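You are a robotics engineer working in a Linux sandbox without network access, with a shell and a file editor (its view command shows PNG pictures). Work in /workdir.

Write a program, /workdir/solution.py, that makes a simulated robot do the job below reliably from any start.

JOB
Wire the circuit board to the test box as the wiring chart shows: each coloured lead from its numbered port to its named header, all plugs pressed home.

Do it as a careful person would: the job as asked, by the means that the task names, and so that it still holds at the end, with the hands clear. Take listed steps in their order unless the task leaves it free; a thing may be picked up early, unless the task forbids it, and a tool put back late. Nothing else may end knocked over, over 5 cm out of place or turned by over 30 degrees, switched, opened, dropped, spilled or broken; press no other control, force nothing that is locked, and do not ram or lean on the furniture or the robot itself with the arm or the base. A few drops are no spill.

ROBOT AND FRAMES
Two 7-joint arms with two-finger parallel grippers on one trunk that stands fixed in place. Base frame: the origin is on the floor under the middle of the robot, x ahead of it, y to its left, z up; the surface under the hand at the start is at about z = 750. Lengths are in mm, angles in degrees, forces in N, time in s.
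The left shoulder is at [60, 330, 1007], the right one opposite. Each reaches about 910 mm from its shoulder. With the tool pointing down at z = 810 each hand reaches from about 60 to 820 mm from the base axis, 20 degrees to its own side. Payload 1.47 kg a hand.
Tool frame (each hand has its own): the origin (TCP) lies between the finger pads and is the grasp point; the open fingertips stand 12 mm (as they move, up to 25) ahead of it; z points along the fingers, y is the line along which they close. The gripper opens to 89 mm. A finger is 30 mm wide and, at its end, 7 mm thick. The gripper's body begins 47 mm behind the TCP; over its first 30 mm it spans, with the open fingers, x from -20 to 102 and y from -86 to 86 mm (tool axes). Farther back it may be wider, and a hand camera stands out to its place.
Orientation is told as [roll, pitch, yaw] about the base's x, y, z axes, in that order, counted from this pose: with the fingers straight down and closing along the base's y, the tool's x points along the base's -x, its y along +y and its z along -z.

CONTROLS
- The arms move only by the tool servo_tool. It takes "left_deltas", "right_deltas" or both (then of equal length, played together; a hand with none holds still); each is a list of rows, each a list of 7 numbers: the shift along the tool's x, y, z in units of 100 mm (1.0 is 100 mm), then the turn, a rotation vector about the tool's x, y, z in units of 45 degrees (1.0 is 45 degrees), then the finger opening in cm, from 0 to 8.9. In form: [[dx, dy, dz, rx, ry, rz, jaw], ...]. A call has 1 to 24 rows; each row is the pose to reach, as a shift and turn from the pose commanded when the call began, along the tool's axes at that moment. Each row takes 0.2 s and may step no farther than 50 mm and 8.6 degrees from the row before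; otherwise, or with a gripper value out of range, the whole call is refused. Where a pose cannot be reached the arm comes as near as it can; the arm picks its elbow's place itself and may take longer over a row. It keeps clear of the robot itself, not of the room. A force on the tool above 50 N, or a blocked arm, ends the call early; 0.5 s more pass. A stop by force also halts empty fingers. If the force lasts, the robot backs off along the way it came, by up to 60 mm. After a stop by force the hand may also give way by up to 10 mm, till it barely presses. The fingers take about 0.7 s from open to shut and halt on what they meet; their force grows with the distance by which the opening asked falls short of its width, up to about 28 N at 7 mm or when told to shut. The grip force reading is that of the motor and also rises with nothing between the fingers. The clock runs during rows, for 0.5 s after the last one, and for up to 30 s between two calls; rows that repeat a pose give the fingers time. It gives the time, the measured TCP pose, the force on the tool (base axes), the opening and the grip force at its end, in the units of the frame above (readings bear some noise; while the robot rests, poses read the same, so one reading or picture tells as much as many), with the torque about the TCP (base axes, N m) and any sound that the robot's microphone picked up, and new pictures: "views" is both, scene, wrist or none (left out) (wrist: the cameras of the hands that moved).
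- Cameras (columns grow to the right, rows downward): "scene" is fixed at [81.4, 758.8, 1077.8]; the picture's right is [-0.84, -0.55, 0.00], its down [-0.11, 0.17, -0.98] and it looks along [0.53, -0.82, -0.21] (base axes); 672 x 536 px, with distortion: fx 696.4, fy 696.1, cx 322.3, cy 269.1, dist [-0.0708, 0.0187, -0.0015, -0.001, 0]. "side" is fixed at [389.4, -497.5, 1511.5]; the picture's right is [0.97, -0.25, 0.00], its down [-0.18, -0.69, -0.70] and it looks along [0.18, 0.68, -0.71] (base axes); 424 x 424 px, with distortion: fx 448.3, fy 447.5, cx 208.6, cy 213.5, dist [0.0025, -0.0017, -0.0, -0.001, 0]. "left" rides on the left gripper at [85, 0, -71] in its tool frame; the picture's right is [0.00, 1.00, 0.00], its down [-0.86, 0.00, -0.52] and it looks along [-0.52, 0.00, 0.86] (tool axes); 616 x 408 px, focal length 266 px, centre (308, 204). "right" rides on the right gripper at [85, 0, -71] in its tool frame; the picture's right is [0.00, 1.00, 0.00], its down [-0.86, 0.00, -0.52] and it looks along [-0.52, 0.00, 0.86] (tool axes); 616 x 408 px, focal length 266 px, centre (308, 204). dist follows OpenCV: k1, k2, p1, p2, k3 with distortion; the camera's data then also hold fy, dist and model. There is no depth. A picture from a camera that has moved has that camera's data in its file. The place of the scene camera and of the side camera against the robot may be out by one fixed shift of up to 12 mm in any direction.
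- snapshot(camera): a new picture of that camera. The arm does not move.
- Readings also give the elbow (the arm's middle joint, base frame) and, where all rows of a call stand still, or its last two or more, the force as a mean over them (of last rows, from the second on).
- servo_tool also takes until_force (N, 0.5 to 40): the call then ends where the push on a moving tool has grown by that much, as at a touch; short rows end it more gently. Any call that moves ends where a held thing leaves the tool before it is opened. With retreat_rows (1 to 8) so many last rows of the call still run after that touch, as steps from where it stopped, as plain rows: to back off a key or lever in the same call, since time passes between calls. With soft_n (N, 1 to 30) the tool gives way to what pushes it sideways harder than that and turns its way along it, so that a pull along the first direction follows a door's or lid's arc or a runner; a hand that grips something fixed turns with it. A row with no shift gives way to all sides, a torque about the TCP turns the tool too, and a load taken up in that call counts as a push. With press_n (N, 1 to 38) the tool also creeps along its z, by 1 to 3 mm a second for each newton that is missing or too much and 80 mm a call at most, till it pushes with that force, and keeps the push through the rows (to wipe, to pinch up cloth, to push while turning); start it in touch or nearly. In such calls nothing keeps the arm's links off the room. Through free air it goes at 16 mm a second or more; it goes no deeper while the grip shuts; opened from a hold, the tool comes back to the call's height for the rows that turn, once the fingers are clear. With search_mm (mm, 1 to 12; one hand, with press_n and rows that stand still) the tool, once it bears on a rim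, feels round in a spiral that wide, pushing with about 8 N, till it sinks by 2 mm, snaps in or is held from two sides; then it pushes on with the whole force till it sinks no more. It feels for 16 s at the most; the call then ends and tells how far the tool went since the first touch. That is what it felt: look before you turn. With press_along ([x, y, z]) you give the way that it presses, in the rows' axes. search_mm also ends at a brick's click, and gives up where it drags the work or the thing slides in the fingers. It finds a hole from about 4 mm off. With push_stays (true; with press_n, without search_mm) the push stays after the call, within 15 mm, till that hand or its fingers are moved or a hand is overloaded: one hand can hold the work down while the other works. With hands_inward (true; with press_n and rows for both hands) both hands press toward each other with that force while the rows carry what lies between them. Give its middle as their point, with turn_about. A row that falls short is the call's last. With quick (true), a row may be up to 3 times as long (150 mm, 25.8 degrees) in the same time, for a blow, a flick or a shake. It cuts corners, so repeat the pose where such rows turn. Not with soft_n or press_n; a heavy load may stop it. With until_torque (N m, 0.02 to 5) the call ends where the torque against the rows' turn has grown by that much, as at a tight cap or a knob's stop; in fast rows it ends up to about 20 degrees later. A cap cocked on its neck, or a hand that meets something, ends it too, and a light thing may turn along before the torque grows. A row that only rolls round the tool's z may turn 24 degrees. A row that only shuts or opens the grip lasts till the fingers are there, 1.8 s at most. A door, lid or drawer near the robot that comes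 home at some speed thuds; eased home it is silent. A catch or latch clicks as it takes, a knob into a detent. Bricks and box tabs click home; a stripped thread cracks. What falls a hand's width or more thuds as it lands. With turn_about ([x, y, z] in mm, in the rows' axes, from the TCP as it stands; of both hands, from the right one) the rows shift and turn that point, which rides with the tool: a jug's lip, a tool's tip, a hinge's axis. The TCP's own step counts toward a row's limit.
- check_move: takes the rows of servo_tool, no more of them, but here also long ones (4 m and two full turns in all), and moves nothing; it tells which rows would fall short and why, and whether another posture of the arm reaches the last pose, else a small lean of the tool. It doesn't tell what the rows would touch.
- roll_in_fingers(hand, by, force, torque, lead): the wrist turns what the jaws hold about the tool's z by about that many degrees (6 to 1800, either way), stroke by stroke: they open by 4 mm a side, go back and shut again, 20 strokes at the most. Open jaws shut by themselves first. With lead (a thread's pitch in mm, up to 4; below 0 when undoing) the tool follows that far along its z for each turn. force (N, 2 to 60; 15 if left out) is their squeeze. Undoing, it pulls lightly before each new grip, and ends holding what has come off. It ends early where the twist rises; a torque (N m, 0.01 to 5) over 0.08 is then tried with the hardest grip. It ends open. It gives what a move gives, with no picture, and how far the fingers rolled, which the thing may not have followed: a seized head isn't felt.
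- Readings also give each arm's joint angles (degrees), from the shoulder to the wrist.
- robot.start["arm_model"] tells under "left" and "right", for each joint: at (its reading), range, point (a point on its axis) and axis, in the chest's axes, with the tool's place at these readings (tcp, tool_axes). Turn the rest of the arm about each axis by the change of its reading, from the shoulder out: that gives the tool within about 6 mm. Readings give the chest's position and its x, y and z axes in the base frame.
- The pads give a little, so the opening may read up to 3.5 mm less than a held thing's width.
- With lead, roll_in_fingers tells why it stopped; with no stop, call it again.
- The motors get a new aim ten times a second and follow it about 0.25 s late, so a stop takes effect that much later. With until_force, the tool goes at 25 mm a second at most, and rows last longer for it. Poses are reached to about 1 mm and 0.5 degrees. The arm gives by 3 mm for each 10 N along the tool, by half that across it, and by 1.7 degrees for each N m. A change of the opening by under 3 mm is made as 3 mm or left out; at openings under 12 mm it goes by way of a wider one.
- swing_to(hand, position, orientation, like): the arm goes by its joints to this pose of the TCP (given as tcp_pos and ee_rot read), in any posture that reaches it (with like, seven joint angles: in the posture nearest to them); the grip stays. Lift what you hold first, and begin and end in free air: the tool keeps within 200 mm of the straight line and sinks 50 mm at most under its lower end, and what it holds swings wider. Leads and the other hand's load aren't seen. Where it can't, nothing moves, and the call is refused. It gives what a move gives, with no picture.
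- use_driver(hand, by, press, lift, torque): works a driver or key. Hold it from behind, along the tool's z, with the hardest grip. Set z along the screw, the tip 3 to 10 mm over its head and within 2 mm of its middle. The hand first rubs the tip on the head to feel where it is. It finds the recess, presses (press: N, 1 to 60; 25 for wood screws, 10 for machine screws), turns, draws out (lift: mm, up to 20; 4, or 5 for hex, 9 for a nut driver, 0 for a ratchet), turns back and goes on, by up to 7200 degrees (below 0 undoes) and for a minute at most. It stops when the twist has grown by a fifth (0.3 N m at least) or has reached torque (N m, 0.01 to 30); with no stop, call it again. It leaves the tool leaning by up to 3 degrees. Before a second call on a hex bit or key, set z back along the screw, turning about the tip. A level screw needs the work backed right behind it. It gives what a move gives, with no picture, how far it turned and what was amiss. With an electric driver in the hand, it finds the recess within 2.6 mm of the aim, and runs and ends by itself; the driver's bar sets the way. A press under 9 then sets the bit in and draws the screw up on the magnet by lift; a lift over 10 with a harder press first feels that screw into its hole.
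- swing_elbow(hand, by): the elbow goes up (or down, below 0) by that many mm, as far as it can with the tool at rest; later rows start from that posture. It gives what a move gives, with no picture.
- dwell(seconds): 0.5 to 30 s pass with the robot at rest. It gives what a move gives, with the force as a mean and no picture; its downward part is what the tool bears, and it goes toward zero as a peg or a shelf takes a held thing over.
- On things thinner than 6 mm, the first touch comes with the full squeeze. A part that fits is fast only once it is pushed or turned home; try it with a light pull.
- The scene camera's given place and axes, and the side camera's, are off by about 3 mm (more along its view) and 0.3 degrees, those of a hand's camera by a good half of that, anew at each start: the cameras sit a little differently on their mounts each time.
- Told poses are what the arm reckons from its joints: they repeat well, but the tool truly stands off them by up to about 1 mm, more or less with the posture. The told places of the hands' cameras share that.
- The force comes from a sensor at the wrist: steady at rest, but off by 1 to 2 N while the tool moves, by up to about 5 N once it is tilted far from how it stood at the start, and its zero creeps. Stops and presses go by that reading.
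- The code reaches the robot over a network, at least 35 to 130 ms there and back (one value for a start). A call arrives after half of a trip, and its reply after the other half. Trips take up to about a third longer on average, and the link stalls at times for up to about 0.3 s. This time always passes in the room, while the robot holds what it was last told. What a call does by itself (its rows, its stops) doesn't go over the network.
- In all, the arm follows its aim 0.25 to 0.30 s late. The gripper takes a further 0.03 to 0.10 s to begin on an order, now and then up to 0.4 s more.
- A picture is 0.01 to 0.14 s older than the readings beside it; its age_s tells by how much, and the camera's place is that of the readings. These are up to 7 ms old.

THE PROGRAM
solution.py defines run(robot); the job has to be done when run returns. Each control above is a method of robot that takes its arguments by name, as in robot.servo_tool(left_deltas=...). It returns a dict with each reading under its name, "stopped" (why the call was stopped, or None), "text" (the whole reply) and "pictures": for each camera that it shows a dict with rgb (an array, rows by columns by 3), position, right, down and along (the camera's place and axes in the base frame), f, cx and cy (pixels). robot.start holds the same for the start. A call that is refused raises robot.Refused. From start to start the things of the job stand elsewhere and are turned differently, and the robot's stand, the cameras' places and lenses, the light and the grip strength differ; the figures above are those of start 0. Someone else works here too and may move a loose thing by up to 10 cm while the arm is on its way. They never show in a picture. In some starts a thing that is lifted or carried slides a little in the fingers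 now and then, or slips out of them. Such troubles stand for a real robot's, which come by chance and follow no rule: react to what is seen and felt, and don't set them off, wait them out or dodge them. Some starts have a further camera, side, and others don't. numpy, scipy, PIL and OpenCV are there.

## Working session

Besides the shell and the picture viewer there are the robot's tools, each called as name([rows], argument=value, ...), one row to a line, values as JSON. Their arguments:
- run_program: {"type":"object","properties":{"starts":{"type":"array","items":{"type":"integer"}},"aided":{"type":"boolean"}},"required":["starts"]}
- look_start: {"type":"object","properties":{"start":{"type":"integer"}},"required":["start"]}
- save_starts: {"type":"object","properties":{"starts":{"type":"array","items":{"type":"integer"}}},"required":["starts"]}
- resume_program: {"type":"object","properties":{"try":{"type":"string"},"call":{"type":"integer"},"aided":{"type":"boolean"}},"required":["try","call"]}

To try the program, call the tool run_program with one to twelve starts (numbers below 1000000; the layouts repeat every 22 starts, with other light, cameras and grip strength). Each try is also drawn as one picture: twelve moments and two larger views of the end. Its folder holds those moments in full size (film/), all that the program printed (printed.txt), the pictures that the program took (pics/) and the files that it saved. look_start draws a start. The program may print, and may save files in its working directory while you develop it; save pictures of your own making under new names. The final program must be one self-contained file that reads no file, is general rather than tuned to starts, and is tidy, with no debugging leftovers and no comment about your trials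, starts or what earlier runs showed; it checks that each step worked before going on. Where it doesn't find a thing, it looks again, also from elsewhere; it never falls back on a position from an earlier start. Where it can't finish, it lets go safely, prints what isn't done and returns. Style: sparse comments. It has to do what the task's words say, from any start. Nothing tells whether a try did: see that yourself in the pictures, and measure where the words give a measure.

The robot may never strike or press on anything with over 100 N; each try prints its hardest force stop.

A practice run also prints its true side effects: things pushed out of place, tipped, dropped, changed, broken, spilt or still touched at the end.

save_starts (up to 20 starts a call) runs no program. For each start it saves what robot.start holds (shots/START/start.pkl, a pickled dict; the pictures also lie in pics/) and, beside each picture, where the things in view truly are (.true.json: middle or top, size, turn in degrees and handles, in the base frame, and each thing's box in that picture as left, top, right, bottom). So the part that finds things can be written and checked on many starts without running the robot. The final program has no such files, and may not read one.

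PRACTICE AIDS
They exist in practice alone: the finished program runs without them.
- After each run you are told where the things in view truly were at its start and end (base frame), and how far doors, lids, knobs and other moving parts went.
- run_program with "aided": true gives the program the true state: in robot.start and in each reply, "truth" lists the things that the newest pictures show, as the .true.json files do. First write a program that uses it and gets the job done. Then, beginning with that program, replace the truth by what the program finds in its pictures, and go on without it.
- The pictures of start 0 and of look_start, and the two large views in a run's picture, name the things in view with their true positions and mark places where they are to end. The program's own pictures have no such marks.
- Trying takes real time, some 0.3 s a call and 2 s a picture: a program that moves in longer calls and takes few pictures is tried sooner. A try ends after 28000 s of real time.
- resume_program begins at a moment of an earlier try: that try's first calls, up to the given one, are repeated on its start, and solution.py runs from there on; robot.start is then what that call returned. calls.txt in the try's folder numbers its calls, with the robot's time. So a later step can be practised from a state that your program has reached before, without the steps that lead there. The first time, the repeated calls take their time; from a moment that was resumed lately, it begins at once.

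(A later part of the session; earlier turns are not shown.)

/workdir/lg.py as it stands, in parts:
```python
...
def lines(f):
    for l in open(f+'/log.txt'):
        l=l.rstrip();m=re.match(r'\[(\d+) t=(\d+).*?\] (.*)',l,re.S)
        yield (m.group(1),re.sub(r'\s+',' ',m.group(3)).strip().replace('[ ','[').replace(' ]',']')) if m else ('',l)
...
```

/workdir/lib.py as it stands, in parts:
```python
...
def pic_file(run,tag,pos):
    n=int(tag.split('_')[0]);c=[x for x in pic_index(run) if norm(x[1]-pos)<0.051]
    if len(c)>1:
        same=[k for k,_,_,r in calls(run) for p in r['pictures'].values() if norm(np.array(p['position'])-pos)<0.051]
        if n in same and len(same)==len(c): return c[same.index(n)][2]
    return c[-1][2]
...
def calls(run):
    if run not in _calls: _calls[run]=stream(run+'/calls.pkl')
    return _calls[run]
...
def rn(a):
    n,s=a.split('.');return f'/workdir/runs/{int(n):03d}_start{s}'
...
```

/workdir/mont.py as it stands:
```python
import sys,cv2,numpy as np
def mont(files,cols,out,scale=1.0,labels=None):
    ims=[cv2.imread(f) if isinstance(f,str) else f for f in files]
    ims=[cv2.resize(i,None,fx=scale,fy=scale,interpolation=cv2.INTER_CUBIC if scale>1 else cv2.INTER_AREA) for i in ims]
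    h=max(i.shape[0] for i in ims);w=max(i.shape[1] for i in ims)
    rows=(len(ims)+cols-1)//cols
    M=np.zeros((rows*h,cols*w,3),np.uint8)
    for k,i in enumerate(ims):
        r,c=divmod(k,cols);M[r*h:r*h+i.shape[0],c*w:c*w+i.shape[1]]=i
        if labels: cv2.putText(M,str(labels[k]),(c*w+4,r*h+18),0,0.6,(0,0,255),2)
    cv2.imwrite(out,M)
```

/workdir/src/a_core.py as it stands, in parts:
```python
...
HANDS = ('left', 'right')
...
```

View /workdir/runs/011_start26/film.png

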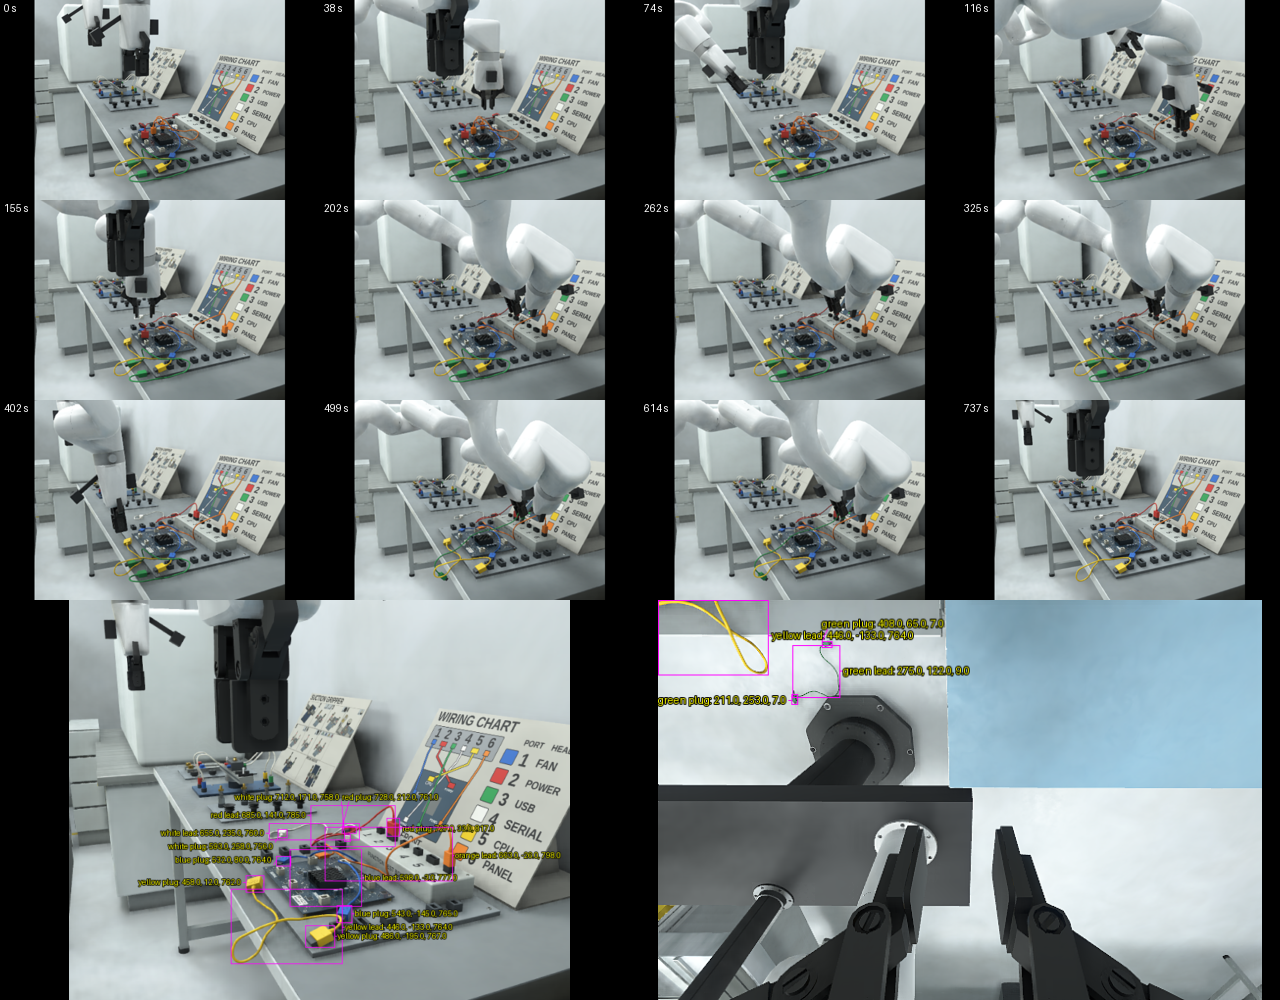

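```bash
cd /workdir && cat > pv.py <<'E'
from lib import *
def pic(run,n,h):
    r=[x for x in calls(run) if x[0]==n][0][3];p=r['pictures'][h]
    return cv2.imread(pic_file(run,p['file'],np.array(p['position'])))
if __name__=='__main__':
  out=[];lab=[];sc=1
  for a in sys.argv[1:]:
    if a[0]=='-': sc=float(a[1:]);continue
    r,ns=a.split(':');run=rn(r)
    for n in ns.split(','):
        hs=[h for h in HANDS if n[-1]==h[0]] or HANDS;n=int(n.rstrip('lr'))
        P=[x for x in calls(run) if x[0]==n][0][3]['pictures']
        for h in hs:
            if h in P: out.append(cv2.resize((255*(pic(run,n,h)/255)**.8).astype(np.uint8),None,fx=sc,fy=sc,interpolation=cv2.INTER_AREA));lab.append(f'{r} {n}{h[0]}')
  mont(out,2 if sc>.8 else 3,'v/a.png',labels=lab)
E
python pv.py 11.26:238,373
```

```text
(no output)
```

View /workdir/v/a.png

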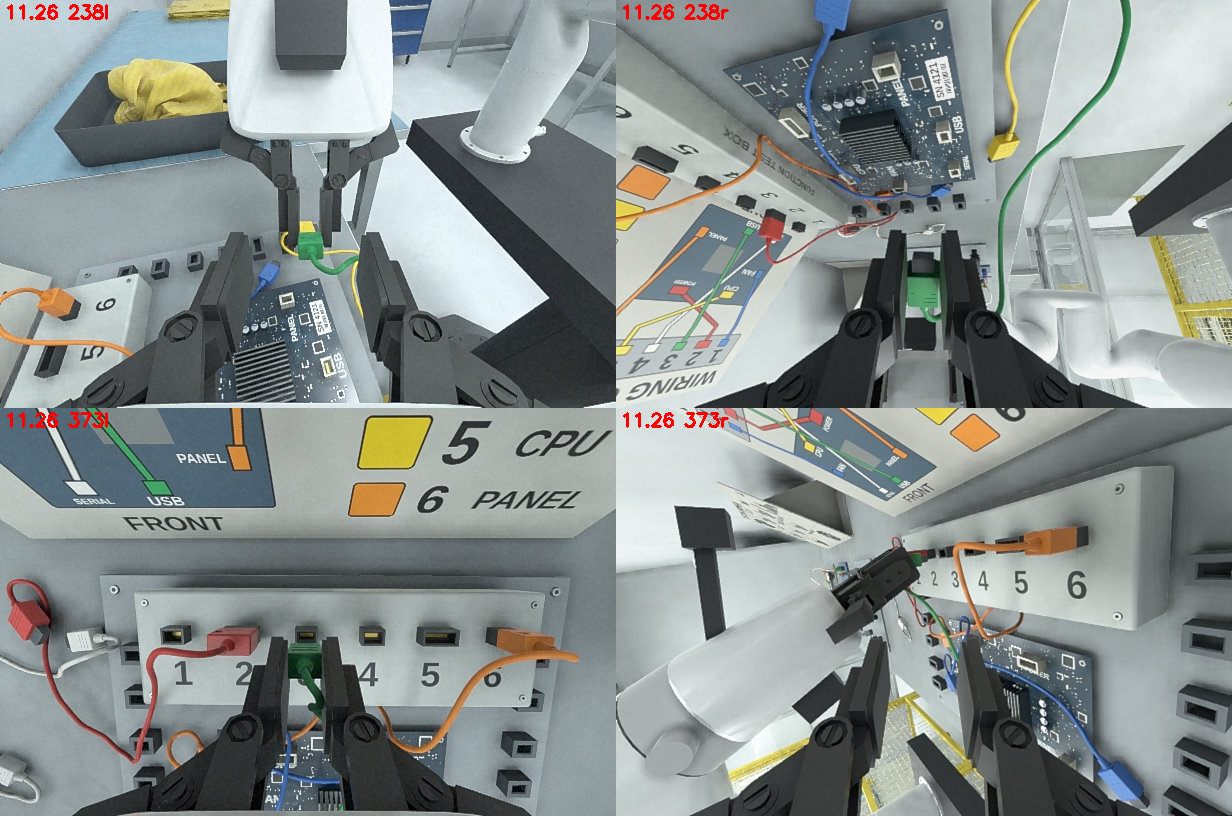

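```bash
cd /workdir && python - <<'E'
from lg import *
import numpy as np
R=[]
for f in rn('11'):
    for n,b in lines(f):
        if b.startswith('probe'):
            m=re.findall(r'(-?[\d.]+)@(-?\d+)',b);o=re.search(r'\((.*?)\)',b).group(1)
            R.append((float(m[0][0]),float(m[1][0]),float(m[0][1]),float(m[1][1]),'SNAP' in b,o=='0, 0'))
R=np.array(R);d=R[:,0]-R[:,1]
H=np.histogram2d(R[:,1],d,[np.arange(4,12.1,.5),np.arange(-.45,2.1,.2)])[0].astype(int)
print('    ',np.arange(-.35,2,.2).round(1))
for z,h in zip(np.arange(4,12,.5),H): print(z,h)
print(R[R[:,5]==1][:,1].round(1),d[R[:,5]==1].round(1))
E
python lg.py 11 -g'STEP|SETB|HEARD|STOP|short|untw|cord |sweep' -w120 | sed 's/the force on the tool changed by//; s/\[[0-9. ]*$//'
```

```text
     [-0.4 -0.1  0.1  0.3  0.5  0.6  0.9  1.1  1.2  1.5  1.6  1.8]
4.0 [0 0 0 0 0 0 0 1 0 0 0 1]
4.5 [0 0 0 0 0 1 0 1 2 0 1 0]
5.0 [0 0 0 2 2 1 2 0 0 1 0 1]
5.5 [0 0 0 0 2 6 6 3 5 2 0 0]
6.0 [0 0 1 1 5 7 7 5 3 1 1 0]
6.5 [0 0 5 6 4 8 8 3 0 2 3 1]
7.0 [ 0  0 18  4  1  3  0  0  0  0  0  0]
7.5 [ 1  2 21  4  3  1  0  0  0  0  0  0]
8.0 [ 0  5 46  7  0  0  0  0  0  0  0  0]
8.5 [ 0  5 36  1  0  0  0  0  0  0  0  0]
9.0 [0 0 3 0 0 0 0 0 0 0 0 0]
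9.5 [0 0 0 0 0 0 0 0 0 0 0 0]
10.0 [0 0 0 0 0 0 0 0 0 0 0 0]
10.5 [0 0 0 0 0 0 0 0 0 0 0 0]
11.0 [0 0 0 0 0 0 0 0 0 0 0 0]
11.5 [0 0 0 0 0 0 0 0 0 0 0 0]
[ 5.7  6.2  5.9  6.7  7.1  7.1  3.7  5.3  2.1 -1.9 -1.2  0.1  0.3  6.5
  5.1  7.1  6.2  6.6  6.8  6.6  7.2  7.4  7.4  6.5  6.3  5.2  5.8  6.2
  6.9  7.2  7.3  5.3  6.5  0.7 -8.4  4.   4.9  4.7  6.1  6.9  6.5  6.6
  4.4  6.5  7.5  6.4  6.4  6.8  6.9  6.3  6.3  5.7  4.5  5.4  5.9  5.8
  5.2  7.1  6.4  6.5] [1.1 0.3 0.9 0.2 0.1 0.2 0.5 0.2 0.5 2.1 0.5 0.6 2.  0.7 0.4 0.1 0.9 0.8
 0.4 0.7 0.4 0.1 0.1 0.1 0.1 0.5 0.7 0.4 0.1 0.3 0.1 0.9 0.1 0.  7.1 1.
 1.2 1.1 1.3 0.2 0.6 0.4 1.9 0.8 0.5 0.5 0.6 0.7 1.  0.7 0.6 0.9 1.7 0.7
 0.8 0.6 0.8 0.1 1.1 0.6]
== 011_start23
6 STEP 0 9.5 l TUG red [-7.5 113.5 14.9] fit0.8 at [-44.7 95.4 16.5] tilt0 [3.6 5. 5.7 6.7 7. 7.2 7.8 7.8]
9 down STOP  [-0.8 0.7 5.7] [-0.1 0.4 1.6]
10 cord 0.0 [0.2 -0. 0.2]
10 SETBACK the fingers missed the cord
16 STEP 1 3.6 l white [22.9 59.1 35.] direct w12 o25 a131 r-49 f8 ang10 tilt5 [3.6 4.1 4.5 7.3 7.4 7.4 7.6 7.7]
20 SETBACK the fingers missed the plug
27 STEP 2 4.4 r red [-77.9 245.6 7.] pass w24 o37 a87 r12 f-23 ang80 tilt4 [4.4 6.3 6.4 7.8 7.9 8. 8.2 8.6]
59 STEP 3 7.3 r yellow [66.7 -76.9 34.5] direct w12 o25 a101 r-40 f7 ang30 tilt31 [7.3 8.5 9. 9.1 9.2 9.5 9.6 9.6]
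== 011_start24
6 STEP 0 9.8 r TUG orange [85.9 -72. 15.6] fit0.9 at [89.1 -110.4 21.] tilt25 [1.6 2.4 3.7 3.7 3.8 4.7 4.8 5.6]
10 cord 2.4 [-0.1 0.1 0.3]
20 STEP 1 2.2 r white [-27.2 48.3 34.7] direct w16 o29 a130 r-49 f9 ang10 tilt8 [2.2 6. 6.1 6.1 6.3 6.6 6.7 6.8]
24 SETBACK the fingers missed the plug
31 STEP 2 5.8 r red [31. 54.9 34.5] direct w12 o25 a112 r-46 f8 ang0 tilt1 [5.8 6.4 6.9 7. 7.2 7.2 7.3 7.5]
138 carry STOP  [-0.5 -1.9 -20.7] [4.6 0.9 -1.4] 11.5 [51. 44. -36. 90. 13. 58. 105.]
138 SETBACK the lead could not be carried
142 carry STOP  [-22.2 184. -6.4] [4.4 0.7 -0.7] 11.5 [51. 44. -36. 91. 13. 57. 105.]
149 STEP 3 6.2 l yellow [-105. 55.3 11.3] pass w24 o32 a53 r12 f-22 ang80 tilt16 [6.2 6.3 6.6 6.8 7.3 8.1 9.2 9.4]
162 untwist left [-139.9 52.6 142.9 128.6 -28.6 96.6 11.8]
195 untwist right [112.8 44.1 -150.9 129.7 19.8 90.5 -45.3]
== 011_start26
6 STEP 0 10.4 l TUG white [96.5 100.1 14.8] fit0.9 at [63.7 98.6 19.7] tilt0 [1.9 2.6 3.4 3.9 3.9 4. 4.5 5.7]
9 down STOP  [0.2 0.4 0.7] [0.1 -0.2 0.4]
10 cord 2.3 [-0.2 -0.4 0.]
13 carry STOP  [0.7 1.2 4.2] [-0.3 -0.4 0.8] 2.3 [-126. -40. 128. 112. 42. 49. 39.]
19 STEP 1 1.7 r orange [-11.3 48.4 34.6] direct w16 o29 a129 r-47 f7 ang10 tilt9 [1.7 2.6 2.9 4.1 4.3 4.7 6. 6.1]
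42 STEP 2 2.5 l red [-49. 26.9 34.7] direct w24 o37 a113 r-51 f8 ang20 tilt13 [2.5 4. 5.4 6. 6.6 6.6 6.8 6.9]
229 STEP 3 5.9 r green [-133.1 -95.4 7.1] pass w16 o24 a72 r14 f-22 ang90 tilt7 [5.9 6.2 6.4 7. 7.7 8.2 8.2 8.2]
448 SETBACK the plug was not seated
454 HEARD: THUD, THUD
== 011_start27
6 STEP 0 9.0 r TUG orange [-8.8 -133. 14.7] fit0.9 at [13.3 -115.7 29.1] tilt0 [2.2 2.4 3.1 3.5 3.6 3.6 4.5 4.6]
10 cord 0.0 [-0. 0.2 0.3]
10 SETBACK the fingers missed the cord
17 STEP 1 3.1 r red [-66. -36. 34.5] direct w24 o37 a113 r-50 f8 ang20 tilt21 [3.1 3.6 4. 4.1 4.5 5. 5.3 5.6]
138 STEP 2 1.3 r yellow [-20.1 39.9 34.5] direct w24 o37 a130 r-49 f9 ang10 tilt11 [1.3 3. 3.2 4.6 4.8 5.7 6.1 6.6]
176 STEP 3 7.2 l blue [-65. 282.7 6.3] pass twice w16 o29 a90 r-20 f12 ang90 tilt1 [7.2 7.4 7.9 8.5 9. 9.1 9.2 9.7]
190 untwist left [-107.1 76.2 140.2 125. -45.5 118. 36.]
200 let go STOP the held thing left the tool; th [-1.4 0.9 1.2]
203 untwist right [-133.6 56.3 141.1 128. -32.1 99.7 16.2]
205 carry STOP  [82.4 136.8 108.7] [1.7 -3.1 -1.] 12.0 [128. -66. -108. 97. 20. 49. -111.]
205 SETBACK the lead could not be carried
206 carry STOP  [68.1 -27.8 134.2] [1.5 -1.3 -1.] 12.0 [128. -66. -108. 97. 20. 50. -111.]
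== 011_start29
8 STEP 0 9.8 r TUG orange [-87.2 31.7 14.] fit0.9 at [-89.1 -7. 39.3] tilt25 [1.1 1.4 1.8 5.3 5.8 5.9 7. 9.5]
12 cord 2.3 [0.1 -0.1 0.2]
25 STEP 1 0.8 l red [-39.1 5.9 34.5] direct w12 o25 a128 r-52 f14 ang0 tilt0 [0.8 1.2 1.6 5. 5.4 5.7 6.1 6.4]
55 STEP 2 1.8 l yellow [40.7 0.3 34.5] direct w12 o25 a112 r-46 f8 ang0 tilt0 [1.8 3.5 4.3 5.9 7.7 8.1 8.4 8.8]
79 STEP 3 6.6 r yellow [-92.4 -20.2 14.7] pass w24 o37 a67 r12 f-23 ang100 tilt18 [6.6 8.1 8.2 9. 9.6 9.6 9.6 10.3]
80 go fell short r [-52.5 -38.2 77.3] [76. 27. -13. 92. -4. 48. -118.] l [0.8 0.6 0.2] [-149. 47. 147. 129. -24. 93. 6.]
80 SETBACK the hand did not get there
83 untwist left [-148.7 47.7 146.6 128.9 -23.8 93.3 5.8]
== 011_start30
5 STEP 0 10.7 r TUG green [89.6 -37.3 14.9] fit0.9 at [65.3 -76. 21.7] tilt0 [2.8 3.4 3.5 3.6 3.8 4.5 4.6 5.2]
9 cord 2.3 [0. -0.2 0.1]
18 STEP 1 2.6 l blue [50.6 85.8 34.5] direct w16 o29 a146 r-53 f8 ang20 tilt20 [2.6 3.3 3.5 3.9 4.1 4.4 5. 5.1]
22 SETBACK the fingers missed the plug
28 STEP 2 3.8 l red [-124.1 -107.9 7.1] pass w24 o37 a75 r12 f-20 ang90 tilt7 [3.8 4.2 4.6 5.1 5.2 6. 6.6 6.7]
59 STEP 3 5.2 r yellow [-85.1 -207. 6.] pass twice w24 o37 a90 r-20 f12 ang90 tilt1 [5.2 6.1 6.7 7. 8.1 8.3 8.9 8.9]
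102 untwist left [87.5 -43. -86.6 140.3 18.7 26.4 -2.7]
103 untwist right [175.4 -77.4 -92.1 65.1 -79.2 96.4 -28.6]
== 011_start32
6 STEP 0 9.3 r TUG blue [-9.3 -101.1 27.1] fit0.6 at [-3.8 -71.4 61.2] tilt0 [5.2 5.9 5.9 6.4 7.2 7.7 8. 8.3]
10 cord 2.4 [0.3 -0.4 -0.1]
13 carry STOP  [-0.7 -0.2 2.4] [0.3 -0.1 0.8] 2.4 [-138. -47. 151. 87. 52. 51. -91.]
16 untwist right [-148.8 47.7 146.4 129.1 -24. 92.9 5.7]
21 STEP 1 6.4 l white [-120.5 -5.2 8.6] pass w16 o29 a84 r14 f-22 ang90 tilt4 [6.4 6.9 9.4 9.4 9.5 9.6 9.6 9.7]
37 SETBACK the lead could not be carried
46 STEP 2 9.0 r white [-62.7 29.4 21.8] direct w16 o29 a91 r-12 f0 ang40 tilt51 [9. 9.1 9.3 9.4 9.6 9.6 9.6 10.1]
128 STEP 3 8.2 l orange [73.7 73.6 26.1] pass w12 o20 a94 r13 f-25 ang100 tilt21 [8.2 9.5 9.6 9.7 9.7 9.8 9.8 10.]
== 011_start33
7 STEP 0 9.0 l TUG red [-27.5 113.6 14.2] fit0.8 at [-22.7 113.7 29.4] tilt0 [1.3 3.9 4.2 4.4 4.9 5. 5.3 5.6]
11 cord 2.2 [-0.5 -0.1 0.3]
20 STEP 1 2.3 l green [71.6 6.8 34.6] direct w16 o29 a129 r-47 f7 ang10 tilt10 [2.3 3.3 4.7 4.8 5. 5.6 5.6 6.]
43 STEP 2 3.0 l yellow [68.8 -82.4 34.5] direct w24 o37 a113 r-51 f8 ang20 tilt17 [3. 4.2 4.2 4.7 4.8 5.1 6.5 6.6]
79 sweep [1. -0.2 -0.]
98 sweep [1. -0.2 -0.]
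159 SETBACK the plug was not seated
167 STEP 3 4.1 l red [-51.7 -80.5 34.6] direct w24 o37 a129 r-47 f7 ang10 tilt12 [4.1 4.5 5.4 6. 6.5 6.8 7.2 8.]
194 untwist right [123.2 40.8 -157. 129.9 15. 88.7 -39.3]
== 011_start34
5 STEP 0 9.3 l TUG blue [-111.7 127.2 7.3] fit0.6 at [-76.1 104.3 28.] tilt0 [2.7 2.9 3. 3.6 3.9 4. 5. 5.4]
9 cord 2.3 [0. -0.1 0.]
18 STEP 1 2.9 r red [-120.5 184.3 6.] pass w24 o37 a84 r14 f-22 ang90 tilt1 [2.9 3. 3.9 4.4 5.1 5.4 5.5 5.9]
161 STEP 2 3.0 r yellow [-100.1 -46.4 13.5] pass w24 o37 a90 r12 f-20 ang90 tilt8 [3. 3.2 4. 4. 4.1 4.4 5.9 6.5]
203 STEP 3 5.3 l green [-102.4 -111. 12.9] pass w16 o29 a90 r12 f-20 ang90 tilt19 [5. 5. 5.3 5.3 6.1 6.1 7.7 7.9]
== 011_start36
6 STEP 0 9.4 r TUG yellow [63.6 -115.2 18.1] fit0.9 at [66.5 -165.1 23.5] tilt0 [1.5 3.7 4.6 4.7 5. 5.4 5.7 5.7]
9 down STOP  [-0.4 -0.4 1.4] [-0.4 -0.4 0.5]
10 cord 2.9 [-0.2 -0.1 -0.1]
19 STEP 1 1.9 l red [38. 94.2 34.6] direct w24 o37 a112 r-51 f10 ang10 tilt10 [1.9 3.4 4.5 4.7 5.2 5.2 5.3 5.4]
223 SETBACK the plug was not seated
232 STEP 2 3.2 r orange [-30. 71.3 34.6] direct w16 o29 a132 r-53 f9 ang20 tilt25 [3.2 3.3 4.6 4.7 4.8 5. 5. 5.6]
435 SETBACK the plug was not seated
443 STEP 3 3.4 r yellow [90.3 -234.2 6.4] pass w24 o37 a84 r14 f-22 ang90 tilt2 [3.4 4.8 5.1 5.6 6.7 6.8 6.9 7.1]
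457 untwist right [-143.7 50.1 144.2 128.5 -26.4 94.9 9.]
== 011_start37
7 STEP 0 9.2 l TUG red [13.9 132.5 16.1] fit0.9 at [-15.9 166.3 33.1] tilt0 [3.5 3.8 4.2 4.4 4.5 4.5 4.5 5.1]
11 cord 2.4 [-0.1 0.4 -0.1]
21 STEP 1 3.4 l blue [-81.5 228.4 5.9] pass w16 o29 a84 r14 f-22 ang90 tilt0 [3.4 4.3 4.5 5.3 5.8 6.3 6.4 6.7]
53 STEP 2 4.7 r yellow [-64.7 8.7 34.2] direct w24 o37 a123 r-48 f7 ang20 tilt2 [3.4 3.8 4.7 5.1 5.7 6.3 6.5 7.]
75 STEP 3 4.6 r orange [7.1 -95.9 34.7] direct w12 o25 a200 r-50 f8 ang10 tilt13 [4.6 4.7 4.9 6.4 7. 7.5 7.6 8.1]
98 untwist right [127.7 39.8 -159.8 130.2 12.9 87.9 -36.9]
== 011_start38
6 STEP 0 9.1 l TUG green [-88.6 -35. 13.9] fit0.8 at [-89.6 -75.7 24.9] tilt0 [1.8 2.2 3.8 4.3 4.4 5. 5.3 5.5]
10 cord 2.5 [-0.1 -0.2 0.2]
20 STEP 1 2.1 r white [9.2 21.1 34.5] direct w16 o29 a130 r-49 f9 ang10 tilt10 [2.1 2.2 2.6 3.7 3.8 4.4 4.7 5.]
49 STEP 2 1.7 r yellow [42.9 -79. 34.6] direct w24 o37 a129 r-47 f7 ang10 tilt11 [1.7 4. 4.1 4.8 5.2 5.3 5.4 5.4]
72 STEP 3 2.7 l red [-103.6 109.1 13.6] pass w24 o37 a74 r13 f-29 ang110 tilt20 [2.7 4.1 5.2 5.5 5.8 5.9 6.4 6.5]
86 untwist left [-97.8 83.6 142.3 123.7 -48.8 125.9 43.4]
293 SETBACK the plug was not seated
```

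```bash
cd /workdir && python lg.py 11.23 -r7:20 -w130 | grep -v survey; python lg.py 11.24 -r20:142 -p1 -w130; python lg.py 11.30 -r18:22; python lg.py 11.27 -r176:210 -w140; python lg.py 11.32 -r21:38 -a -w140; python lg.py 11.33 -r43:160 -p1;  python lg.py 11.38 -r72:294 -p1
```

```text
== 011_start23
9 down STOP the force on the tool changed by [-0.8 0.7 5.7] [-0.1 0.4 1.6]
10 cord 0.0 [0.2 -0. 0.2]
10 SETBACK the fingers missed the cord
16 STEP 1 3.6 l white [22.9 59.1 35.] direct w12 o25 a131 r-49 f8 ang10 tilt5 [3.6 4.1 4.5 7.3 7.4 7.4 7.6 7.7]
17 near 0.67 fit 0.51 0.78 [-0.1 -0.2 0.2] [-3.8 -0.3 0.9]
20 shut 1.9 [12.] [119.3] [-0.2 -0.3 0.5] None
20 SETBACK the fingers missed the plug
== 011_start24
20 survey [2, 2, 2, 2, 2, 2] 0 []
20 STEP 1 2.2 r white [-27.2 48.3 34.7] direct w16 o29 a130 r-49 f9 ang10 tilt8 [2.2 6. 6.1 6.1 6.3 6.6 6.7 6.8]
21 near 0.88 fit 0.72 0.85 [-0.1 -0.1 0.] [0.6 -1.6 -0.4]
24 shut 0.0 [16.] [150.] [0.1 -0.2 0.6] None
24 SETBACK the fingers missed the plug
31 survey [2, 2, 2, 2, 2, 2] 0 []
31 STEP 2 5.8 r red [31. 54.9 34.5] direct w12 o25 a112 r-46 f8 ang0 tilt1 [5.8 6.4 6.9 7. 7.2 7.2 7.3 7.5]
32 near 0.77 fit 0.78 0.9 [0. -0. 0.1] [-0.2 -0.1 -0.2]
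35 shut 12.4 [12.] [107.8] [-0.1 0.1 0.3] None
36 way direct {'direct': 3.2, 'pass': inf, 'pass twice': 7.7, 'shift': 11.0}
36 seat right POWER tool [[0.0, -1.0, 0.0], [0.0, 0.0, -1.0]]
38 held [0.8 0.5] 0.0 fit 0.79 427.25 [0.3 0.3 -0.9] [0.2 -6. -0.4]
38 area [110.] angle [6.] cost 3.13
47 probe (0, 0) [-3.5 -0.5] 4.4 4.2@6/2 3.7@10/2 1.3@11/2 1.2@20/4 1.1@28/5 1.0@29/1 -2.9@28/2 -2.9 [-0.1 -0. 0.2] 12.0
52 held [0.8 0.5] 0.0 fit 0.77 395.11 [3.1 0.2 -6.2] [-0.4 -7.3 -0.1]
52 area [201.5] angle [13.3] cost 2.96
61 probe (0, 0) [-3.6 0.1] 7.3 5.5@3/1 5.3@11/2 3.7@14/2 2.4@18/2 2.3@26/3 2.2@29/2 -5.6@22/4 -5.6 [0. 0. 0.2] 12.0
65 held [0.9 0.4] 0.0 fit 0.68 362.0 [0. -0.2 -3.4] [0.3 -0.4 0.2]
65 area [224.8] angle [13.8] cost 4.47
74 probe (0, 0) [-0.3 0.] 4.1 2.6@5/1 2.1@10/1 1.6@15/1 1.1@21/3 0.0@24/2 -0.1@31/4 -0.1@35/3 -0.1 [-0.3 -0.2 0.3] 12.0
79 way direct {'direct': 4.5, 'pass': inf, 'pass twice': inf, 'shift': 11.0}
79 seat right POWER tool [[-0.0, -0.97, 0.24], [-0.0, -0.24, -0.97]]
81 held [0.8 0.5] 0.0 fit 0.68 363.45 [-0.4 0. -0.2] [-0.2 -3.5 0.]
81 area [216.8] angle [17.3] cost 4.6
90 probe (0, 0) [-0.1 -0.4] 3.4 0.2@2/1 -1.9@8/1 -2.2@15/1 -2.2@21/2 -2.2@26/3 -2.2@31/2 -2.2@33/2 -2.2 [-0.3 -0.1 0.] 12.0
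95 held [0.9 0.5] 0.0 fit 0.66 354.9 [0.6 0. -0.5] [-0. 2.8 0.]
95 area [227.8] angle [14.4] cost 4.5
104 probe (0, 0) [-1.8 -0.5] 2.6 -0.7@2/1 -1.2@9/0 -1.5@16/2 -1.5@22/3 -1.6@25/1 -2.4@29/3 -5.8@29/2 -5.8 [-0.3 -0.2 0.5] 11.5
110 held [0.9 0.5] -0.5 fit 0.69 341.81 [3.7 0. -5.8] [-0.2 2.2 0.3]
110 area [313.6] angle [12.3] cost 4.43
119 probe (0, 0) [-1.2 -0.1] 2.8 0.7@3/2 0.1@10/2 0.2@16/2 0.1@19/1 -0.4@26/3 -2.0@28/2 -2.1@34/2 -2.1 [-0.3 -0.2 0.1] 11.5
123 way direct {'direct': 4.4, 'pass': inf, 'pass twice': inf, 'shift': 11.0}
123 seat right POWER tool [[0.0, -0.98, 0.21], [0.0, -0.21, -0.98]]
125 held [0.8 0.4] -0.5 fit 0.7 343.63 [1.2 -0.1 -2.] [-0.1 -1.6 -0.1]
125 area [339.6] angle [13.9] cost inf
134 probe (0, 0) [-0.7 0.2] 4.7 2.3@2/2 0.3@7/1 -0.0@16/3 -0.0@22/4 -0.1@25/2 -0.1@31/2 -0.1@35/2 -0.1 [0. -0.4 0.4] 11.5
138 carry STOP the force on the tool changed by [-0.5 -1.9 -20.7] [4.6 0.9 -1.4] 11.5 [51. 44. -36. 90. 13. 58. 105.]
138 SETBACK the lead could not be carried
141 lay down [78.7 -241.4 32.5]
142 carry STOP the force on the tool changed by [-22.2 184. -6.4] [4.4 0.7 -0.7] 11.5 [51. 44. -36. 91. 13. 57. 105.]
== 011_start30
18 survey [2, 2, 2, 2, 2, 2] 0 []
18 STEP 1 2.6 l blue [50.6 85.8 34.5] direct w16 o29 a146 r-53 f8 ang20 tilt20 [2.6 3.3 3.5 3.9 4.1 4.4 5. 5.1]
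19 near 0.87 fit 0.7 0.89 [-0.1 0. 0.] [-0.5 1. 1.5]
22 shut 0.0 [16.] [137.6] [0.3 -0.5 -1.] None
22 SETBACK the fingers missed the plug
== 011_start27
176 survey [2, 2, 2, 2, 2, 2] 2 []
176 STEP 3 7.2 l blue [-65. 282.7 6.3] pass twice w16 o29 a90 r-20 f12 ang90 tilt1 [7.2 7.4 7.9 8.5 9. 9.1 9.2 9.7]
177 near 0.33 fit 0.73 0.86 [0.1 0.3 0.6] [0.5 -0.6 -1.]
180 shut 16.0 [16.] [79.6] [0.4 0.2 0.1] None
181 way pass twice {'direct': inf, 'pass': inf, 'pass twice': 5.6, 'shift': 11.0}
181 handover 3.48 [0. 250. 150.] [-0.5 -0.2 0.9] entry [30. 0. -3.] area [94.8] [160.] [12.]
183 held [0.6 0.7] 0.0 fit 0.78 250.93 [-0.3 0.2 0.2] [0. 2.5 -0.]
187 took 12.0 [12.] [1.2 2.5 1.4] None
190 untwist left [-107.1 76.2 140.2 125. -45.5 118. 36.]
191 way pass {'direct': inf, 'pass': 3.5, 'pass twice': inf, 'shift': 11.0}
191 handover 9.91 [100. 200. 200.] [0. -1. 0.] entry [30. 0. -3.] area [127.3] [10.] [12.]
194 held [0. 0.7] 0.0 fit 0.73 212.66 [-1.3 0.1 2.9] [-0.4 1.5 0.1]
198 took 12.4 [12.] [1.8 -1.7 -1.6] None
200 let go STOP the held thing left the tool; th [-1.4 0.9 1.2]
203 untwist right [-133.6 56.3 141.1 128. -32.1 99.7 16.2]
204 way direct {'direct': 2.9, 'pass': inf, 'pass twice': 8.0, 'shift': 11.0}
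204 seat left FAN tool [[-0.98, 0.0, -0.17], [0.17, 0.0, -0.98]]
205 carry STOP the force on the tool changed by [82.4 136.8 108.7] [1.7 -3.1 -1.] 12.0 [128. -66. -108. 97. 20. 49. -111.]
205 SETBACK the lead could not be carried
205 lay down [23. 244.4 39.1]
206 carry STOP the force on the tool changed by [68.1 -27.8 134.2] [1.5 -1.3 -1.] 12.0 [128. -66. -108. 97. 20. 50. -111.]
210 end 251 MB
== 011_start32
21 go None l [-0.8 -0.9 1.7] [-2. -38. -14. 130. -8. 87. -12.] r [0.1 0.2 0.1] [56. -18. -19. 153. -72. 14. 108.]
21 shares [0.8 0.8 0.7 0.7 0.7 0.8]
21 survey [2, 2, 2, 2, 2, 2] 0 []
21 STEP 1 6.4 l white [-120.5 -5.2 8.6] pass w16 o29 a84 r14 f-22 ang90 tilt4 [6.4 6.9 9.4 9.4 9.5 9.6 9.6 9.7]
22 go None l [-1.7 0.2 -1.3] [42. 1. -10. 139. -3. 37. -105.] r [-1.7 -0.5 -0.8] [54. -62. -40. 127. -36. 104. 22.]
22 near 0.69 fit 0.77 0.72 [0.3 -0.4 0.1] [4.8 9.6 -3.2]
24 down None [0.6 0.7 2.] [-1.4 -0.3 5.7]
25 shut 16.5 [16.] [73.6] [-0. -2.3 5.6] None
26 carry None [-1.9 2.2 -2.7] [-0.1 0.3 0.2] 16.5 [45. 7. -8. 139. -21. 33. -90.]
26 way pass {'direct': inf, 'pass': 4.0, 'pass twice': inf, 'shift': 11.0}
26 handover 6.17 [-50. 0. 150.] [-0.1 0.5 -0.9] entry [30. 0. -3.] area [150.6] [10.] [12.]
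28 carry None [0.6 0.4 1.] [-1.1 1. 1.1] 15.9 [15. 46. -24. 84. 61. 114. 54.]
29 go None r [-1.4 0.8 -2.3] [158. -75. -84. 92. -50. 69. -80.] l [-0.2 0.4 -0.5] [15. 46. -24. 84. 61. 114. 53.]
29 held [0.7 0.9] -0.1 fit 0.46 92.45 [-0.9 -0.8 1.5] [-0.3 3. 0.]
31 in None [0.4 0.6 -0.5] [173.7]
33 took 11.9 [12.] [-1.6 -2. 0.2] None
35 let go None [-0.9 1.1 1.1]
36 go None l [-0.3 -1.4 0.1] [19. -43. -27. 130. -18. 90. -1.]
36 way direct {'direct': 2.7, 'pass': inf, 'pass twice': 8.0, 'shift': 11.0}
36 seat right SERIAL tool [[0.0, 0.98, 0.17], [0.0, 0.17, -0.98]]
37 carry None [1.3 -21.9 49.] [-0. -0.1 0.1] 11.9 [176. -76. -91. 80. -68. 76. -33.]
37 SETBACK the lead could not be carried
37 lay down [-32.8 -214.7 43.6]
38 carry None [-19.4 245.2 121.3] [-0.1 -0.1 -0.1] 11.9 [175. -71. -90. 78. -63. 78. -34.]
== 011_start33
43 survey [1, 2, 2, 2, 2, 1] 1 []
43 STEP 2 3.0 l yellow [68.8 -82.4 34.5] direct w24 o37 a113 r-51 f8 ang20 tilt17 [3. 4.2 4.2 4.7 4.8 5.1 6.5 6.6]
44 near 0.79 fit 0.77 0.96 [-0.1 -0. 0.] [0.1 0.8 0.5]
47 shut 24.1 [24.] [107.9] [0.7 -0.9 -0.1] None
48 way direct {'direct': 1.6, 'pass': inf, 'pass twice': 7.8, 'shift': 11.0}
48 seat left port 5 tool [[0.94, 0.0, 0.34], [0.34, 0.0, -0.94]]
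50 held [0.6 0.6] 0.1 fit 0.87 428.72 [-0.3 -0.1 1.1] [-0.4 8.1 0.5]
50 area [95.3] angle [11.9] cost 3.09
54 probe (0, 0) [-0.3 -0.3] 6.5 6.6@5/1 6.5@10/2 6.5 [-0.1 0.6 0.3] 24.1
79 held [0.6 0.6] 0.1 fit 0.64 342.29 [-0.5 0. -1.1] [0.1 6.7 -0.2]
79 area [109.1] angle [5.2] cost 4.94
79 sweep [1. -0.2 -0.]
92 probe (0, 0) [-5.9 -0.3] 2.9 0.7@3/1 0.7@9/1 0.7@14/3 0.3@19/2 -0.4@21/1 -2.8@24/5 -11.9@20/13 -11.9 [-0.8 0.8 0.3] 24.1
98 held [0.6 0.6] 0.1 fit 0.67 300.08 [1.2 -0. -2.7] [0. -3.3 -0.1]
98 area [141.3] angle [8.5] cost 3.05
98 sweep [1. -0.2 -0.]
111 probe (0, 0) [1. -0.8] 2.7 -1.3@0/0 -8.4@1/0 -9.5@11/3 -9.5@18/4 -9.6@23/3 -9.7@28/3 -9.9@33/3 -9.9 [-0.5 0.7 0.1] 24.1
116 way direct {'direct': 3.0, 'pass': inf, 'pass twice': 7.8, 'shift': 11.0}
116 seat left CPU tool [[0.99, 0.0, 0.15], [0.15, 0.0, -0.99]]
118 held [0.7 0.4] 0.1 fit 0.87 376.05 [3.7 0.1 -9.5] [0.3 -43.2 -0.2]
118 area [226.7] angle [51.7] cost inf
127 probe (0, 0) [0.4 0.1] 5.9 5.0@4/1 4.0@10/1 2.9@13/1 2.2@22/2 2.2@25/0 2.2@31/1 2.1@34/0 2.1 [-0.7 0.4 1.2] 24.1
132 held [0.7 0.5] 0.1 fit 0.89 462.71 [0.5 0. -0.4] [0.1 -3.2 0.5]
132 area [218.7] angle [54.8] cost inf
141 probe (0, 0) [0.3 0.1] 8.0 6.1@4/0 4.9@9/0 3.7@12/1 3.8@21/2 3.6@25/0 3.7@30/2 3.6@34/0 3.6 [-0.5 0. 1.3] 24.1
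146 held [0.7 0.4] 0.1 fit 0.89 462.43 [0.1 -0. -0.1] [0. 0.8 0.1]
146 area [217.8] angle [54.] cost inf
155 probe (0, 0) [-0.2 -0.1] 6.3 5.8@6/0 4.7@9/1 3.8@13/0 3.7@21/2 3.7@25/1 3.6@32/1 3.6@36/3 3.6 [-0.6 0.3 1.7] 24.1
159 way shift {'direct': inf, 'pass': inf, 'pass twice': inf, 'shift': 11.0}
159 SETBACK the plug was not seated
159 lay down [44.4 55.8 48.1]
== 011_start38
72 survey [2, 2, 2, 2, 2, 2] 2 []
72 STEP 3 2.7 l red [-103.6 109.1 13.6] pass w24 o37 a74 r13 f-29 ang110 tilt20 [2.7 4.1 5.2 5.5 5.8 5.9 6.4 6.5]
73 near 0.88 fit 0.81 0.77 [0. -0.1 -0.1] [-0.1 -0.1 -0.3]
76 shut 24.0 [24.] [78.4] [-0. -0.1 0.2] None
77 way pass {'direct': inf, 'pass': 1.7, 'pass twice': inf, 'shift': 11.0}
77 handover 4.56 [50. 100. 150.] [0. 0.7 -0.7] entry [30. 0. -3.] area [112.8] [20.] [24.]
79 held [0.7 0.9] 0.0 fit 0.7 245.61 [-1.1 -1.3 1.6] [0.1 -16.5 0.5]
83 took 23.5 [24.] [-2. 1.1 -0.1] None
86 untwist left [-97.8 83.6 142.3 123.7 -48.8 125.9 43.4]
87 way direct {'direct': 1.1, 'pass': inf, 'pass twice': inf, 'shift': 11.0}
87 seat right port 2 tool [[0.87, 0.0, 0.5], [0.5, 0.0, -0.87]]
89 held [0.6 0.6] 0.5 fit 0.84 357.64 [-1. -0.1 3.8] [-0.2 4. 0.4]
89 area [82.1] angle [26.] cost 3.55
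93 probe (0, 0) [0.2 -0.3] 7.1 7.2@4/0 7.1@10/3 7.1 [-0.6 0.2 -0.4] 24.5
139 held [0.6 0.7] 0.0 fit 0.87 361.08 [0.6 0.1 -0.4] [-0.1 -0.4 -0.1]
139 area [86.4] angle [26.3] cost 3.06
143 probe (0, 0) [0.1 -1.1] 7.6 7.5@5/2 6.4@8/1 6.4 [-0.5 0. -0.6] 24.0
214 held [0.6 0.7] 0.0 fit 0.86 355.12 [-0.5 0. -0.6] [0.1 -0.8 -0.1]
214 area [94.5] angle [27.1] cost 2.28
218 probe (0, 0) [0.3 -1.] 7.2 7.1@4/1 6.5@8/3 6.5 [-0.5 0. -0.7] 24.0
293 SETBACK the plug was not seated
293 lay down [-58.2 279.8 44.9]
```

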